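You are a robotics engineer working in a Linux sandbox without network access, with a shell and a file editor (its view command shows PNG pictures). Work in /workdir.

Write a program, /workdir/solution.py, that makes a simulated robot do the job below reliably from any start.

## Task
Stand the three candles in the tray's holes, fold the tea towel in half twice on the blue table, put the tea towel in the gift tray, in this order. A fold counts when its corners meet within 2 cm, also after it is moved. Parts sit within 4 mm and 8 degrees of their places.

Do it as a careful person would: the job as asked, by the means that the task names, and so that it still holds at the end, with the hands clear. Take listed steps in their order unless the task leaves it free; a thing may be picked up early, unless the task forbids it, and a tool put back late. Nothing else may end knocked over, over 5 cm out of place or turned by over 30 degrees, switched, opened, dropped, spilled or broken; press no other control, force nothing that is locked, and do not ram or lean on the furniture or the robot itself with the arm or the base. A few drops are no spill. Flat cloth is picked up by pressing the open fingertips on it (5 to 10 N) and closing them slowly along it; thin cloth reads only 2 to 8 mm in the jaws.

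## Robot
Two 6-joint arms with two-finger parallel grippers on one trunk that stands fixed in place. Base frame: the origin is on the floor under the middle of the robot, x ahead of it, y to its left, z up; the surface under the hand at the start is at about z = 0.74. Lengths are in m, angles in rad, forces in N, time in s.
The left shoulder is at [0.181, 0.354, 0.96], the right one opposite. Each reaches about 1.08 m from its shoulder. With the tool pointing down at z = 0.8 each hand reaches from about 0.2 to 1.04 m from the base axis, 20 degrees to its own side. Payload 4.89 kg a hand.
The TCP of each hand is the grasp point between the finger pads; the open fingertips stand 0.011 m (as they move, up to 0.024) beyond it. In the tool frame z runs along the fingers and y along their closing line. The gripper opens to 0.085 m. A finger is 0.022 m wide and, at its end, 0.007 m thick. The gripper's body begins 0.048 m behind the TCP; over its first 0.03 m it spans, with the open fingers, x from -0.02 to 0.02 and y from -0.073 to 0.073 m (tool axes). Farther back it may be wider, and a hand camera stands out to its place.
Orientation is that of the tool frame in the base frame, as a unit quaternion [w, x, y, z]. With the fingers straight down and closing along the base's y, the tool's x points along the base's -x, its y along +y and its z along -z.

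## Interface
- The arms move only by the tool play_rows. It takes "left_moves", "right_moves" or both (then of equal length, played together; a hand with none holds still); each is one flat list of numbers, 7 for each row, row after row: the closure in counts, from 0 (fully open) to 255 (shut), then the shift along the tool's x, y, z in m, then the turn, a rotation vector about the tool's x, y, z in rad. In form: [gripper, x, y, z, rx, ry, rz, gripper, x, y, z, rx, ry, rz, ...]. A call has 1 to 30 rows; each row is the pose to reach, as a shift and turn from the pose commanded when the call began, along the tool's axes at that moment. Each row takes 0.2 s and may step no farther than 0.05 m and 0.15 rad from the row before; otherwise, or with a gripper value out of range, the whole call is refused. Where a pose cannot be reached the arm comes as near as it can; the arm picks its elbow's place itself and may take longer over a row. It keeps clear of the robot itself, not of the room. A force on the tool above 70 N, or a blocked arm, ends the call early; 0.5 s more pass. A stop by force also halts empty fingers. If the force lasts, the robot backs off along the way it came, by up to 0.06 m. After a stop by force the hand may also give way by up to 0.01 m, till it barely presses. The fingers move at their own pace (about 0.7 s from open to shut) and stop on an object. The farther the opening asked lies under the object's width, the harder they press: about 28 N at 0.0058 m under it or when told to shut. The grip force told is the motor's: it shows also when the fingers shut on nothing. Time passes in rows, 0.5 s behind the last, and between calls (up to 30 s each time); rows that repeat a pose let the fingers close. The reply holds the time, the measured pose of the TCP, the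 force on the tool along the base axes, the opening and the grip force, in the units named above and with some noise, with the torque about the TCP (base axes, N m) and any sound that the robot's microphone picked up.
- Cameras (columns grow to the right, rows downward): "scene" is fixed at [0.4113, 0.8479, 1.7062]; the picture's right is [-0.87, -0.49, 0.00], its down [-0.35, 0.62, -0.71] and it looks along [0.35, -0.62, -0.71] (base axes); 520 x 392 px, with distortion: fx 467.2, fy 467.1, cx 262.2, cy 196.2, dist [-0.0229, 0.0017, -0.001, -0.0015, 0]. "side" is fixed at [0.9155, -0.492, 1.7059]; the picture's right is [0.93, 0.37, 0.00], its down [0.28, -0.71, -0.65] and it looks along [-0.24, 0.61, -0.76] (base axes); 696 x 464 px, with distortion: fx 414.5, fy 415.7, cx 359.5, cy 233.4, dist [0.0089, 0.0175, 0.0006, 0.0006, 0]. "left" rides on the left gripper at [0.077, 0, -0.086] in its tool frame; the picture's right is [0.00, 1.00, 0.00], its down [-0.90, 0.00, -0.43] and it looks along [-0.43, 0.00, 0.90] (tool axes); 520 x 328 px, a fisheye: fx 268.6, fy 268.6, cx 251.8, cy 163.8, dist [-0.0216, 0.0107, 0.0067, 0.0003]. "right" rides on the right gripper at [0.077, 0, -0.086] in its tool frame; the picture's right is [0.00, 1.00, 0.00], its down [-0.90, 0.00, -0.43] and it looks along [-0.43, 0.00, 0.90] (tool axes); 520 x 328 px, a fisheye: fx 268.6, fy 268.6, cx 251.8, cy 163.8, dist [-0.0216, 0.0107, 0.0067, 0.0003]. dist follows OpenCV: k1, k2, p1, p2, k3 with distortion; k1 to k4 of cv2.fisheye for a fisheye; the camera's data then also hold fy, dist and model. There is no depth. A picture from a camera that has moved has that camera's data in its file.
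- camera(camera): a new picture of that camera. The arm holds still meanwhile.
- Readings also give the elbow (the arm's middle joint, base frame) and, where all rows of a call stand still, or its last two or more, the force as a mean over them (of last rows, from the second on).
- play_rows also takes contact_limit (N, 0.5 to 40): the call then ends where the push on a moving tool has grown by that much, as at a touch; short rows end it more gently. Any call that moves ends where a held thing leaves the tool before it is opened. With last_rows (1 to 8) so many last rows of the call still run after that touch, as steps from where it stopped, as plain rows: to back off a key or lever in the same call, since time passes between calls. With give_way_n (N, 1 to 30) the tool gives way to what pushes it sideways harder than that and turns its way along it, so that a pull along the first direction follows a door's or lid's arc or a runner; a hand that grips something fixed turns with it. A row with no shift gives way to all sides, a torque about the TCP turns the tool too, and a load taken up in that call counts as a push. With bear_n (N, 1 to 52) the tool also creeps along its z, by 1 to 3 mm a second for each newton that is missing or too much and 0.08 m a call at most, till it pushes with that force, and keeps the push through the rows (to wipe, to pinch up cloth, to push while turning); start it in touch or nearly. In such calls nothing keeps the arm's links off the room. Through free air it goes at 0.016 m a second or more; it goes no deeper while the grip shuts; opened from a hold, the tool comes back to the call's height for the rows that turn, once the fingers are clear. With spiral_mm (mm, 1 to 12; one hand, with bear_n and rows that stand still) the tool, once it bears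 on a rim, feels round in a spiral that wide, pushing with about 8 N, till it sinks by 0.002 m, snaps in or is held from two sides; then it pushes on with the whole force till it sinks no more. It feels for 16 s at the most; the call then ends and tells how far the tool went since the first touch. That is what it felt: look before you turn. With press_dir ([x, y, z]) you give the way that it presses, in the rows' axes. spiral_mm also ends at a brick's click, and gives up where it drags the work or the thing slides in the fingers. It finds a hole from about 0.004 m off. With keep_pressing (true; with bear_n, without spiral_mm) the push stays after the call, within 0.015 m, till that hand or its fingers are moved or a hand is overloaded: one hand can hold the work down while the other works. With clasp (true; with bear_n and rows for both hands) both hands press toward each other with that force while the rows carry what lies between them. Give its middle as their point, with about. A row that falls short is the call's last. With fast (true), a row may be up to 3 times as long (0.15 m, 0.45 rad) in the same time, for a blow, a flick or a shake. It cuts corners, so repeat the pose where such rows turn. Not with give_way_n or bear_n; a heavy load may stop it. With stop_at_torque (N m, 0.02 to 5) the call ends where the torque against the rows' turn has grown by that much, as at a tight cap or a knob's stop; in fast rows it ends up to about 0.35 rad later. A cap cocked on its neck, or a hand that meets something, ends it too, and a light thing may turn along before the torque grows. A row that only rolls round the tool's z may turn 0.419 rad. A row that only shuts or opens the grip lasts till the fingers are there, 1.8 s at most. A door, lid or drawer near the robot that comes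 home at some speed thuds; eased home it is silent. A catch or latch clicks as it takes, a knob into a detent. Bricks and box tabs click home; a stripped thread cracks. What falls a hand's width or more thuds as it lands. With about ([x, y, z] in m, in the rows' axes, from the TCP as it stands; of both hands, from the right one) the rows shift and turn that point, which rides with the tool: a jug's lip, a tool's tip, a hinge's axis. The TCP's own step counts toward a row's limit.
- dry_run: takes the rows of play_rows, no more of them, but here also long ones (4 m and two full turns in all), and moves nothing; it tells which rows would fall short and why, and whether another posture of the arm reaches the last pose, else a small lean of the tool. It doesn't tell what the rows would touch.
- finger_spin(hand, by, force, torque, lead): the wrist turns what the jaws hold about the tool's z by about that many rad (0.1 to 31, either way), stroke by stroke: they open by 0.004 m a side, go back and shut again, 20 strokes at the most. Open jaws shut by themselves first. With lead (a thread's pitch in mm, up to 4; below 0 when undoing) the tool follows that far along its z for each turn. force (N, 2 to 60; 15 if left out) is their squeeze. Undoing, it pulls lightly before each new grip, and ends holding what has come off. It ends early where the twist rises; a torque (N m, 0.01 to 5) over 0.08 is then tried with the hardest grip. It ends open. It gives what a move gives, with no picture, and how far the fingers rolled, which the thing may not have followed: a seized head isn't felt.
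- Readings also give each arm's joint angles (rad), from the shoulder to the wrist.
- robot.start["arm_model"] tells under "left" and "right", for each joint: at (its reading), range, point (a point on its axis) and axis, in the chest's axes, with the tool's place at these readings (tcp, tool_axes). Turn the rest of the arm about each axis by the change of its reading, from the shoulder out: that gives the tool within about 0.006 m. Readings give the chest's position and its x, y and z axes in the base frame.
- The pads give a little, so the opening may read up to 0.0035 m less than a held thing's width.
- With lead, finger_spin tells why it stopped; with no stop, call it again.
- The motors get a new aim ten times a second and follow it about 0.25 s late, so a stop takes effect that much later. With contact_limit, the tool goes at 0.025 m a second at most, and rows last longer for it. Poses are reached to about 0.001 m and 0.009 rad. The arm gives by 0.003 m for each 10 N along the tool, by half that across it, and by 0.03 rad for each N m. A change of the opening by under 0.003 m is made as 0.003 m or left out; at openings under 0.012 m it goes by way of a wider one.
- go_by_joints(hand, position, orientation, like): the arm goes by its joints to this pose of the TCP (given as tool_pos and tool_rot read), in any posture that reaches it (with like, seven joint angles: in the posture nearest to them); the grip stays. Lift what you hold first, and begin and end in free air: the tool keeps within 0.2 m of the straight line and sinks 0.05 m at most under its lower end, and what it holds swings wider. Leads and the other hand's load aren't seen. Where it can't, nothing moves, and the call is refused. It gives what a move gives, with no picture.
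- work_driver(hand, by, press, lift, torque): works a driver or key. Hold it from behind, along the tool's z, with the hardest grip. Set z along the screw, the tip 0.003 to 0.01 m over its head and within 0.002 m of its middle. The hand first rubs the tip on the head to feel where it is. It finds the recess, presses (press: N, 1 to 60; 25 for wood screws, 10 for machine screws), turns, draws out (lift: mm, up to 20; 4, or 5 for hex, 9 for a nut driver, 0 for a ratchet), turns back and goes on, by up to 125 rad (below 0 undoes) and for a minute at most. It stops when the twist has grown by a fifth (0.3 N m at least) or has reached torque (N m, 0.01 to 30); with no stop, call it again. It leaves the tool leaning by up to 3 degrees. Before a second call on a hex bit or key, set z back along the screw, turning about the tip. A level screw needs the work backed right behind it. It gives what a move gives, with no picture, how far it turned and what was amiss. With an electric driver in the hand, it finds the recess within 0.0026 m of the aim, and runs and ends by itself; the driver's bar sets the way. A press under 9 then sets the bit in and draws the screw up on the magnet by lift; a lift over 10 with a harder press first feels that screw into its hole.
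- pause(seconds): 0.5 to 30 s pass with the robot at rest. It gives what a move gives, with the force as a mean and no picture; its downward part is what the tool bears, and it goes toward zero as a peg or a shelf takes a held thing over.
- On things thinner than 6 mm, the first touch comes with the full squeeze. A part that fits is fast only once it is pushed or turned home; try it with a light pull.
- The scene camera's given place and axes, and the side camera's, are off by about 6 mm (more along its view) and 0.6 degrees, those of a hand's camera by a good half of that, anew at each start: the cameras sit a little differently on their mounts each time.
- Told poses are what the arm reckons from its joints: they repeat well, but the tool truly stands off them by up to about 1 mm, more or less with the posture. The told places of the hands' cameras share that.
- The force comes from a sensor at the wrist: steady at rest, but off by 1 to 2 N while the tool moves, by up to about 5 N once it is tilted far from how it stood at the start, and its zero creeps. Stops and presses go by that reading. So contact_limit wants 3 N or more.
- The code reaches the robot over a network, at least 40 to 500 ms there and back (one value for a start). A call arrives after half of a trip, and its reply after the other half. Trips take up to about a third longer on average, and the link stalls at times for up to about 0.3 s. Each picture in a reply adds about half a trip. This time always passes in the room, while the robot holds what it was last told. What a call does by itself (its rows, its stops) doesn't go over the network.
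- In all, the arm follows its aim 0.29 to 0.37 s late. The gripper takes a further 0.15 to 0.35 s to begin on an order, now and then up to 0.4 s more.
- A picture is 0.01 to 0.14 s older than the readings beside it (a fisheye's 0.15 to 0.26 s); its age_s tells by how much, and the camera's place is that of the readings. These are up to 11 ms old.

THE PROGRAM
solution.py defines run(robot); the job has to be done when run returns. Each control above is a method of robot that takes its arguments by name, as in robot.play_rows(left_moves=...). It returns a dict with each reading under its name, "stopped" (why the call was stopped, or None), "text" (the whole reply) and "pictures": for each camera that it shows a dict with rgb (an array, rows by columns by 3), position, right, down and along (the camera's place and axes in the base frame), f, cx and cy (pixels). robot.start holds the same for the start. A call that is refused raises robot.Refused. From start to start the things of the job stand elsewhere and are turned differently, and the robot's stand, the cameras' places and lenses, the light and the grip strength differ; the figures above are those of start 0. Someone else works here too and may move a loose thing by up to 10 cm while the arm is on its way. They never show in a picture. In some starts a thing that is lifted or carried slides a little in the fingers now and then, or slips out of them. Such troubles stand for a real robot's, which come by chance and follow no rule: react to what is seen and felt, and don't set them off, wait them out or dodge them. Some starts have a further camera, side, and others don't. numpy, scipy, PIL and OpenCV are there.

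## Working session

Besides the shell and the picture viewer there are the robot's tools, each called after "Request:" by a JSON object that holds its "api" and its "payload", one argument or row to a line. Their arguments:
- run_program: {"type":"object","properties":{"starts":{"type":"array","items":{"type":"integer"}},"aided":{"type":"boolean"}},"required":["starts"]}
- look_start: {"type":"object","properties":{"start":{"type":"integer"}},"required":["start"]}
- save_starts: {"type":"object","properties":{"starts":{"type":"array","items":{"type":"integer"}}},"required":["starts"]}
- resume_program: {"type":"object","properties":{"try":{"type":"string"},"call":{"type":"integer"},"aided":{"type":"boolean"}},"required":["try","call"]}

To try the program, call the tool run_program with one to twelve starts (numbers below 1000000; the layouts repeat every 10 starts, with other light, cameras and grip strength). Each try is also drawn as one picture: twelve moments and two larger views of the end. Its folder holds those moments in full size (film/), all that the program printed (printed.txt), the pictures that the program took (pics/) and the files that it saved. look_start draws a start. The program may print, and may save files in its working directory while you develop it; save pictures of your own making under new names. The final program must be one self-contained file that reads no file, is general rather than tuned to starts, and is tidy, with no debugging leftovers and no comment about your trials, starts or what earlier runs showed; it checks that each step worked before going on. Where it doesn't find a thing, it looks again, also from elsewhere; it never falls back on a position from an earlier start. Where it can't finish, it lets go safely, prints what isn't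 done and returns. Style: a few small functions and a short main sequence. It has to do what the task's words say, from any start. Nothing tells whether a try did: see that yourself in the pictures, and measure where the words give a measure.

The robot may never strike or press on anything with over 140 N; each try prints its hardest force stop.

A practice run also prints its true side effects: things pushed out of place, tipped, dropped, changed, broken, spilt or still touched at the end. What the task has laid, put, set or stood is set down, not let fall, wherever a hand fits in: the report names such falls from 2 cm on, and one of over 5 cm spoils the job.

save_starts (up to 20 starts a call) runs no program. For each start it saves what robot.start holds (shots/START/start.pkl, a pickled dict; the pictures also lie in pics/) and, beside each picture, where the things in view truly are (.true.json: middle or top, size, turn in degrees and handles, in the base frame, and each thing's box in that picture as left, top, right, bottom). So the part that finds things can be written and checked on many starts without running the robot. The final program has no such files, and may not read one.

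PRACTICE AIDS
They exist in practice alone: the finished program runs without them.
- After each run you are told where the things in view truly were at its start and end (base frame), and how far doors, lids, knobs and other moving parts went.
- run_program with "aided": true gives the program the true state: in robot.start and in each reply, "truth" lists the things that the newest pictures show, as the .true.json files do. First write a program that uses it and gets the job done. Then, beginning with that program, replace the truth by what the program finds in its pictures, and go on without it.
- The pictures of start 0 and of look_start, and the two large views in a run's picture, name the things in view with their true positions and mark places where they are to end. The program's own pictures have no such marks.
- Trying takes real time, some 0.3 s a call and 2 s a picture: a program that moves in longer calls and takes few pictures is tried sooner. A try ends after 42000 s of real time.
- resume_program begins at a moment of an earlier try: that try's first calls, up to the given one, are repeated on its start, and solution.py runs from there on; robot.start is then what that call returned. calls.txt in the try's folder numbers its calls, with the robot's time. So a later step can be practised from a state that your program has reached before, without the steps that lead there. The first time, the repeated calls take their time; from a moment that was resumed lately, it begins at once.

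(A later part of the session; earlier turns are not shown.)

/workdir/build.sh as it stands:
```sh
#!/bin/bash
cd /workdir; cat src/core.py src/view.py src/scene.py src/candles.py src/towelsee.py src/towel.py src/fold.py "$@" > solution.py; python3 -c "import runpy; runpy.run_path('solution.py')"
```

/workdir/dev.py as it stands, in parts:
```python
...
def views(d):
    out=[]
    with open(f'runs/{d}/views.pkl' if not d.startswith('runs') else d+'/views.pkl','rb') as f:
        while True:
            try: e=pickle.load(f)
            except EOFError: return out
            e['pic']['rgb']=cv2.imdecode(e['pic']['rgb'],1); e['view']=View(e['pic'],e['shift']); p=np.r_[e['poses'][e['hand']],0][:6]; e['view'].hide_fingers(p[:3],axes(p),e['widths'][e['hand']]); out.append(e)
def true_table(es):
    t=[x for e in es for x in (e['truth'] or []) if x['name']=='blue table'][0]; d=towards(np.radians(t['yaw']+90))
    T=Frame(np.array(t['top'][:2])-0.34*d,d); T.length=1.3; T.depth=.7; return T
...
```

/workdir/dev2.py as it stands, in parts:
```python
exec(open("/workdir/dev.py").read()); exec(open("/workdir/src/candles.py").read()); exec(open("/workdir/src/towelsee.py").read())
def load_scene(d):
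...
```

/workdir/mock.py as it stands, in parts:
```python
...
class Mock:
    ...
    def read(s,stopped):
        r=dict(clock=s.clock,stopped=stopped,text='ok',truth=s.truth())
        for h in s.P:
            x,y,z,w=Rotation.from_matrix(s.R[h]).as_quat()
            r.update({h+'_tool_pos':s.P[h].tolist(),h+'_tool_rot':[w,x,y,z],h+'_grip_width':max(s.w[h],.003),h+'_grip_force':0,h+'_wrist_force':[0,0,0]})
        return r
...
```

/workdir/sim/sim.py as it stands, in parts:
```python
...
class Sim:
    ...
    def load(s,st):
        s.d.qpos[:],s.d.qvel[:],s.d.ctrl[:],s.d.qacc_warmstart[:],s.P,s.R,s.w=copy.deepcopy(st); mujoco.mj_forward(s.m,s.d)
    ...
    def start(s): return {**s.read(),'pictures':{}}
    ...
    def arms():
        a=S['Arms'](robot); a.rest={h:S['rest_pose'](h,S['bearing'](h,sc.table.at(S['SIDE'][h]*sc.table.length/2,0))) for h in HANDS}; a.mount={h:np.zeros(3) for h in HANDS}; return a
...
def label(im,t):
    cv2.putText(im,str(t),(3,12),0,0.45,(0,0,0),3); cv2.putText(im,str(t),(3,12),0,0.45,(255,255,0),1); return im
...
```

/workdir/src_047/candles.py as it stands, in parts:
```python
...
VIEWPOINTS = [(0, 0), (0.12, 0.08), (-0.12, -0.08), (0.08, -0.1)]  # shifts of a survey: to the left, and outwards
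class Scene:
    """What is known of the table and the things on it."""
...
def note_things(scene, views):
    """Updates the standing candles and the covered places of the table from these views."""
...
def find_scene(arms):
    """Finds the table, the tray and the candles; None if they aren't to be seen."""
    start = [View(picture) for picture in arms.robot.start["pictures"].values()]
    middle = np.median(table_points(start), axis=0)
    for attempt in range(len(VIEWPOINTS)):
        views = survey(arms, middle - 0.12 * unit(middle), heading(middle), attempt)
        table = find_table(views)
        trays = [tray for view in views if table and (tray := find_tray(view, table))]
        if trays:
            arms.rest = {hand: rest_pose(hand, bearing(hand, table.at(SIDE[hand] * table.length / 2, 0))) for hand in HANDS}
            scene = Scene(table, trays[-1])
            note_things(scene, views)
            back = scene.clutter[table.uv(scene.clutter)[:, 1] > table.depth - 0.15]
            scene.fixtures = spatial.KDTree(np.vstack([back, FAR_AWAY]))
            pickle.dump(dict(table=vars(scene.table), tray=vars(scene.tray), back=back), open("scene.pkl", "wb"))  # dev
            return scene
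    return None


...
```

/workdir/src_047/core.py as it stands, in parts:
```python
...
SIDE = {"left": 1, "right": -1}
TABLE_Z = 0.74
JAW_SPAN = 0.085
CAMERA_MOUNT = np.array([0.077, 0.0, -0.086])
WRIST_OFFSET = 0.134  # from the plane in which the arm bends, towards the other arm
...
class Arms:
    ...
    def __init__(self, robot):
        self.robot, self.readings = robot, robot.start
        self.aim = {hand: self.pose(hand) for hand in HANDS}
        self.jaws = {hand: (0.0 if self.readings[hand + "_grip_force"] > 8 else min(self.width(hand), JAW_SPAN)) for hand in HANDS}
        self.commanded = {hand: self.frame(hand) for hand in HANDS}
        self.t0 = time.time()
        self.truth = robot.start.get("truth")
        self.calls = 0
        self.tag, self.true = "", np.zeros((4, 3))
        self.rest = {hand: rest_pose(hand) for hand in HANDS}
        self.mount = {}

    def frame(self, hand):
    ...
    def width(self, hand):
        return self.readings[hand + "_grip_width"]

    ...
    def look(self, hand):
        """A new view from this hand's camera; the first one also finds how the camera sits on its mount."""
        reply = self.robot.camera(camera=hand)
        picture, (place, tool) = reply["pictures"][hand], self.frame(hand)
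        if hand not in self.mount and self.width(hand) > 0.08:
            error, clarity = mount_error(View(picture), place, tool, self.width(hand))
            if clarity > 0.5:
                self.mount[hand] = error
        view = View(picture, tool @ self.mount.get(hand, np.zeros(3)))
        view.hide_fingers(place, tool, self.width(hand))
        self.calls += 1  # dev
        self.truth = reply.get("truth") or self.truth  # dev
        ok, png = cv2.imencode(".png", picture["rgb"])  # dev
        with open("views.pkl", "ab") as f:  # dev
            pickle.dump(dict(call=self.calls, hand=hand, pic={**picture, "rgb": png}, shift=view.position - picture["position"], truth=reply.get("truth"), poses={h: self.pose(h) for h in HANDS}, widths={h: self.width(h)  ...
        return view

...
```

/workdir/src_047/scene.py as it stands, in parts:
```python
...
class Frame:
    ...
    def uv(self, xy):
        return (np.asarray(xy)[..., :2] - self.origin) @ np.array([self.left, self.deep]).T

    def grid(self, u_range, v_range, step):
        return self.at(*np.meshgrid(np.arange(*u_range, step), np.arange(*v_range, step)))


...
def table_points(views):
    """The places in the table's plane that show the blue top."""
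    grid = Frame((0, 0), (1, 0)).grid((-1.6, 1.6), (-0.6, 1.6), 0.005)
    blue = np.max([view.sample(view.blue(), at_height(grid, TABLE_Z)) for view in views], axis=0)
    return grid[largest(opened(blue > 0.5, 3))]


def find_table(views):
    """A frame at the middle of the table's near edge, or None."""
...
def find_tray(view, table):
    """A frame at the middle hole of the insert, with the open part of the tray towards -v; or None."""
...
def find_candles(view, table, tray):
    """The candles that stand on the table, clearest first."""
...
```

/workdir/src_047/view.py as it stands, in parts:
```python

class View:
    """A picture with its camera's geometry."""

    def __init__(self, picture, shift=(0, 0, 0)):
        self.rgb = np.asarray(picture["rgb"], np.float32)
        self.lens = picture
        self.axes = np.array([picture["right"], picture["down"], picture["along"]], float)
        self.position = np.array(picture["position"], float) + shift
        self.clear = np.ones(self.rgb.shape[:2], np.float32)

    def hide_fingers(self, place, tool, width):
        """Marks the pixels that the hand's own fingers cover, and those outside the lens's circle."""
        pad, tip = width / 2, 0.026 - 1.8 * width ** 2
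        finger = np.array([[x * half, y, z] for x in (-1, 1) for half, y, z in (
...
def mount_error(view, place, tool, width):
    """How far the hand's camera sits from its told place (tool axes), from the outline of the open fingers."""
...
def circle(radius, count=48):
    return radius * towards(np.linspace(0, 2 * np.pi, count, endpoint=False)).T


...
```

```bash
cd /workdir && python3 - <<'EOF'
s=open('src/view.py').read()
s=s.replace('''class View:
    """A picture with its camera's geometry."""

    def __init__(self, picture, shift=(0, 0, 0)):
        self.rgb = np.asarray(picture["rgb"], np.float32)
''','''def white_balance(picture):
    """The gains that take a camera's colour cast out, from the table's top: the bluest large thing in this picture."""
    pixels = cv2.blur(np.float32(picture["rgb"]), (5, 5)).reshape(-1, 3) + 1
    pixels = pixels[pixels[:, 1] > 0.5 * np.median(pixels[:, 1])]
    cool = pixels[:, 2] / pixels[:, 0]
    colour = np.median(pixels[cool > 0.87 * np.percentile(cool, 95)], axis=0)
    return TABLE_TINT * colour[1] / colour


class View:
    """A picture with its camera's geometry."""

    def __init__(self, picture, gains, shift=(0, 0, 0)):
        self.rgb = np.float32(gains * picture["rgb"])
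''')
open('src/view.py','w').write(s)
s=open('src/core.py').read()
s=s.replace('''TABLE_Z = 0.74
''','''TABLE_Z = 0.74
TABLE_TINT = np.array([0.79, 1, 1.165])  # red, green and blue of its top in white light
''')
s=s.replace('''        self.mount = {}
''','''        self.mount, self.gains = {}, {}
''')
s=s.replace('''the first one also finds how the camera sits on its mount."""''','''the first one also finds its colour cast and how it sits on its mount."""''')
s=s.replace('''        if hand not in self.mount and self.width(hand) > 0.08:
            error, clarity = mount_error(View(picture), place, tool, self.width(hand))''','''        if hand not in self.gains:
            self.gains[hand] = white_balance(picture)
        if hand not in self.mount and self.width(hand) > 0.08:
            error, clarity = mount_error(View(picture, self.gains[hand]), place, tool, self.width(hand))''')
s=s.replace("view = View(picture, tool @","view = View(picture, self.gains[hand], tool @")
open('src/core.py','w').write(s)
s=open('src/candles.py').read()
s=s.replace('''    start = [View(picture) for picture in arms.robot.start["pictures"].values()]
    middle = np.median(table_points(start), axis=0)
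    for attempt in range(len(VIEWPOINTS)):
''','''    overview = arms.robot.start["pictures"]["scene"]
    middle = np.median(table_points([View(overview, white_balance(overview))]), axis=0)
    for attempt in range(len(VIEWPOINTS)):
        arms.gains.clear()
''')
open('src/candles.py','w').write(s)
s=open('dev.py').read()
s=s.replace("    out=[]\n    with open(f'runs/{d}/views.pkl'","    out=[]; G={}\n    with open(f'runs/{d}/views.pkl'")
s=s.replace("e['view']=View(e['pic'],e['shift'])","G.get(e['hand']) is None and G.update({e['hand']:white_balance(e['pic']) if not os.environ.get('RAW') else np.ones(3)}); e['view']=View(e['pic'],G[e['hand']],e['shift'])")
open('dev.py','w').write(s)
EOF
cat > t65.py <<'EOF'
exec(open('dev2.py').read())
import glob
for p in sorted(glob.glob('shots/*/start.pkl')):
    s=pickle.load(open(p,'rb')); P=s['pictures']
    old=np.median(table_points([View(v,np.ones(3)) for v in P.values()]),axis=0); pts=table_points([View(P['scene'],white_balance(P['scene']))]); new=np.median(pts,axis=0)
    t=[x for x in json.load(open(glob.glob(os.path.dirname(p)+'/pics/*scene.true.json')[0]))['things'] if x['name']=='blue table'] if 0 else None
    print(p,list(P),np.round(old,2),np.round(new,2),len(pts))
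EOF
python3 t65.py; cat > t66.py <<'EOF'
exec(open('dev2.py').read())
import glob
for d in sorted(x[5:] for b in sys.argv[1:] for x in glob.glob(f'runs/{b}_*')):
    es=views(d); vs=[e['view'] for e in es[:2]]; T=find_table(vs); tr=[t for v in vs if (t:=find_tray(v,T))]; TT=true_table(es)
    sc=Scene(T,tr[-1]); note_things(sc,vs)
    true=[x['middle'][:2] for e in es[:2] for x in e['truth'] if 'candle' in x['name']]
    print(d,'table %.3f %.3f'%(T.length,T.depth),np.round(1000*TT.uv(T.origin)),'trays',len(tr),'candles',[int(1000*np.linalg.norm(np.array(true)-c,axis=1).min()) for c in sc.candles],'back',np.sum(T.uv(sc.clutter)[:,1]>T.depth-0.15))
EOF
python3 t66.py 048 039
```

```text
shots/0/start.pkl ['scene', 'right', 'left', 'side'] [1.01 0.2 ] [1.05 0.14] 24618
shots/1/start.pkl ['scene', 'right', 'left', 'side'] [ 0.79 -0.56] [ 0.73 -0.61] 21419
shots/10/start.pkl ['scene', 'right', 'left', 'side'] [1.02 0.19] [1.02 0.22] 24741
shots/11/start.pkl ['scene', 'right', 'left', 'side'] [ 0.75 -0.59] [ 0.72 -0.6 ] 20537
shots/12/start.pkl ['scene', 'right', 'left', 'side'] [0.93 0.09] [0.92 0.21] 19260
shots/13/start.pkl ['scene', 'right', 'left', 'side'] [0.96 0.1 ] [0.94 0.06] 21754
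shots/14/start.pkl ['scene', 'right', 'left', 'side'] [1.07 0.04] [1.08 0.12] 25895
shots/15/start.pkl ['scene', 'right', 'left', 'side'] [ 0.96 -0.  ] [ 0.88 -0.02] 22888
shots/16/start.pkl ['scene', 'right', 'left', 'side'] [ 0.97 -0.04] [0.98 0.03] 25033
shots/17/start.pkl ['scene', 'right', 'left', 'side'] [ 1.01 -0.03] [0.95 0.17] 16962
shots/18/start.pkl ['scene', 'right', 'left', 'side'] [1.01 0.16] [1.03 0.22] 25016
shots/19/start.pkl ['scene', 'right', 'left', 'side'] [0.96 0.14] [0.97 0.27] 21350
shots/2/start.pkl ['scene', 'right', 'left', 'side'] [0.95 0.02] [0.94 0.06] 24697
shots/3/start.pkl ['scene', 'right', 'left', 'side'] [0.97 0.14] [1.   0.26] 23794
shots/4/start.pkl ['scene', 'right', 'left', 'side'] [1.07 0.03] [1.08 0.08] 24595
shots/5/start.pkl ['scene', 'right', 'left', 'side'] [ 0.91 -0.  ] [ 0.81 -0.13] 16504
shots/6/start.pkl ['scene', 'right', 'left', 'side'] [ 0.96 -0.01] [0.98 0.01] 25470
shots/7/start.pkl ['scene', 'right', 'left', 'side'] [ 1.03 -0.  ] [ 0.97 -0.02] 21289
shots/8/start.pkl ['scene', 'right', 'left', 'side'] [1.02 0.15] [1.03 0.11] 25732
shots/9/start.pkl ['scene', 'right', 'left', 'side'] [0.97 0.16] [0.98 0.11] 24862Traceback (most recent call last):
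  File "/workdir/t66.py", line 6, in <module>
    true=[x['middle'][:2] for e in es[:2] for x in e['truth'] if 'candle' in x['name']]
          ~^^^^^^^^^^
KeyError: 'middle'
```

```bash
cd /workdir && python3 - <<'EOF'
s=open('src/view.py').read()
s=s.replace('''    """The gains that take a camera's colour cast out, from the table's top: the bluest large thing in this picture."""''','''    """The gains that take a camera's colour cast out, from the bluest large thing in this picture if that can be the table."""''')
s=s.replace('''    return TABLE_TINT * colour[1] / colour
''','''    gains = TABLE_TINT * colour[1] / colour
    return gains if np.abs(gains - 1).max() < 0.24 else np.ones(3)
''')
open('src/view.py','w').write(s)
s=open('src/candles.py').read()
s=s.replace('''    overview = arms.robot.start["pictures"]["scene"]
    middle = np.median(table_points([View(overview, white_balance(overview))]), axis=0)
    for attempt in range(len(VIEWPOINTS)):
        arms.gains.clear()
''','''    views = [View(picture, white_balance(picture)) for picture in arms.robot.start["pictures"].values()]
    for attempt in range(len(VIEWPOINTS)):
        middle = np.median(table_points(views), axis=0)
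        arms.gains.clear()
''')
open('src/candles.py','w').write(s)
s=open('t65.py').read()
s=s.replace("[View(P['scene'],white_balance(P['scene']))]","[View(v,white_balance(v)) for v in P.values()]")
open('t65.py','w').write(s)
s=open('t66.py').read()
s=s.replace("x['middle'][:2]","x.get('middle',x.get('center',x.get('top',x.get('centre'))))[:2]")
open('t66.py','w').write(s)
EOF
python3 t65.py | cut -d']' -f2-; python3 -c "
exec(open('dev2.py').read())
print([x for x in views('048_start218')[0]['truth'] if 'candle' in x['name']][:1])"; python3 t66.py 048 039
```

```text
 [1.01 0.2 ] [1.01 0.2 ] 30639
 [ 0.79 -0.56] [ 0.79 -0.56] 29823
 [1.02 0.19] [1.02 0.19] 31087
 [ 0.75 -0.59] [ 0.75 -0.59] 29878
 [0.93 0.09] [0.93 0.09] 27818
 [0.96 0.1 ] [0.96 0.1 ] 32716
 [1.07 0.04] [1.07 0.05] 31915
 [ 0.96 -0.  ] [ 0.93 -0.01] 32540
 [ 0.97 -0.04] [ 0.97 -0.04] 31808
 [ 1.01 -0.03] [ 1.01 -0.03] 30526
 [1.01 0.16] [1.02 0.16] 31023
 [0.96 0.14] [0.97 0.16] 29715
 [0.95 0.02] [0.95 0.02] 30412
 [0.97 0.14] [0.97 0.15] 30855
 [1.07 0.03] [1.07 0.03] 30843
 [ 0.91 -0.  ] [ 0.91 -0.  ] 27632
 [ 0.96 -0.01] [ 0.96 -0.01] 30361
 [ 1.03 -0.  ] [ 1.03 -0.  ] 31790
 [1.02 0.15] [1.02 0.15] 32048
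 [0.97 0.16] [0.97 0.15] 31471
[{'name': 'amber candle', 'centre': [0.829, 0.578, 0.775], 'size': [0.044, 0.044, 0.071], 'yaw': 94.0, 'tilt': 0, 'foot_top_z': [0.74, 0.811]}]
039_start180 table 1.310 0.700 [ 15. -10.] trays 1 candles [4, 6, 6] back 463
039_start181 table 1.316 0.710 [ 13. -15.] trays 2 candles [1, 1, 1, 881] back 448
039_start182 table 1.300 0.700 [  5. -10.] trays 2 candles [0, 0, 2] back 504
039_start183 table 1.295 0.701 [  3. -13.] trays 1 candles [3, 1, 4, 835] back 475
039_start184 table 1.295 0.695 [  3. -10.] trays 1 candles [1, 2, 1] back 501
039_start185 table 1.305 0.695 [  7. -10.] trays 1 candles [4, 4, 2] back 495
039_start186 table 1.299 0.696 [-1. -9.] trays 1 candles [0, 1, 2] back 508
039_start187 table 1.300 0.700 [ -0. -10.] trays 1 candles [3, 3, 1] back 532
039_start188 table 1.300 0.700 [ -0. -10.] trays 2 candles [2, 2, 3] back 511
039_start189 table 1.295 0.703 [-3. -9.] trays 2 candles [4, 5, 3] back 455
039_start191 table 1.312 0.711 [ 10. -10.] trays 1 candles [2, 1, 1, 881] back 444
039_start201 table 1.298 0.707 [  2. -14.] trays 1 candles [1, 2, 1, 881] back 499
048_start210 table 1.310 0.705 [ 15. -10.] trays 1 candles [0, 1, 0] back 486
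048_start211 table 1.305 0.714 [ 10. -14.] trays 1 candles [0, 1, 1, 875] back 524
048_start212 table 1.306 0.700 [-3. -9.] trays 1 candles [4, 3, 2] back 497
048_start213 table 1.325 0.705 [ 13. -10.] trays 2 candles [4, 2, 4] back 423
048_start214 table 1.300 0.700 [ 10. -10.] trays 1 candles [1, 2, 2] back 531
048_start215 table 1.300 0.700 [ -0. -10.] trays 1 candles [2, 2, 3] back 489
048_start216 table 1.295 0.695 [  3. -15.] trays 1 candles [2, 3, 3] back 577
048_start217 table 1.320 0.715 [-10.  -5.] trays 2 candles [5, 6, 6] back 543
048_start218 table 1.300 0.700 [  5. -10.] trays 1 candles [4, 5, 5] back 396
048_start219 table 1.301 0.695 [-1. -9.] trays 1 candles [3, 5, 0] back 511
048_start220 table 1.315 0.705 [ 17. -10.] trays 2 candles [4, 6, 6] back 355
048_start227 table 1.300 0.695 [ 10. -10.] trays 1 candles [4, 4, 3] back 557
```

```bash
cd /workdir && python3 - <<'EOF'
s=open('src/candles.py').read()
s=s.replace('''    views = [View(picture, white_balance(picture)) for picture in arms.robot.start["pictures"].values()]
    for attempt in range(len(VIEWPOINTS)):
        middle = np.median(table_points(views), axis=0)
''','''    start = [View(picture, white_balance(picture)) for picture in arms.robot.start["pictures"].values()]
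    middle = np.median(table_points(start), axis=0)
    for attempt in range(len(VIEWPOINTS)):
''')
open('src/candles.py','w').write(s)
EOF
RAW=1 python3 t66.py 048 039 | grep -E "181|183|191|201|211|214"; python3 - <<'EOF'
exec(open('dev2.py').read())
ims=[]
for d in ['039_start181','039_start183','048_start211']:
    es=views(d); vs=[e['view'] for e in es[:2]]; T=find_table(vs); tr=[t for v in vs if (t:=find_tray(v,T))]
    for v in vs:
        im=np.clip(v.rgb,0,255).astype(np.uint8).copy()
        for c in find_candles(v,T,tr[-1]):
            print(d,np.round(T.uv(c),3)); cv2.circle(im,tuple(map(int,v.pixels(np.r_[c,0.811]))),14,(255,0,0),1)
        ims.append(label(im,d))
grid(ims,2)
EOF
```

```text
039_start181 table 1.308 0.704 [ 11. -10.] trays 2 candles [1, 1, 1, 880] back 498
039_start183 table 1.299 0.702 [  5. -14.] trays 2 candles [3, 1, 4, 836] back 419
039_start191 table 1.326 0.724 [ 10. -16.] trays 2 candles [1, 1, 1, 881] back 293
039_start201 table 1.298 0.707 [  2. -14.] trays 1 candles [1, 2, 1, 880] back 521
048_start211 table 1.305 0.708 [ 14. -15.] trays 1 candles [1, 0, 0, 875] back 568
048_start214 table 1.350 0.915 [ 30. -10.] trays 1 candles [1, 1, 1] back 23
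039_start181 [0.369 0.069]
039_start181 [0.36  0.228]
039_start181 [0.269 0.243]
039_start181 [0.367 0.233]
039_start181 [-0.549  0.569]
039_start181 [0.273 0.247]
039_start183 [0.435 0.271]
039_start183 [0.432 0.123]
039_start183 [0.276 0.397]
039_start183 [-0.473  0.555]
039_start183 [0.273 0.393]
039_start183 [0.431 0.266]
039_start183 [-0.539  0.56 ]
039_start183 [0.428 0.12 ]
048_start211 [0.374 0.068]
048_start211 [0.364 0.228]
048_start211 [0.272 0.241]
048_start211 [0.366 0.229]
048_start211 [0.274 0.242]
048_start211 [-0.542  0.564]
```

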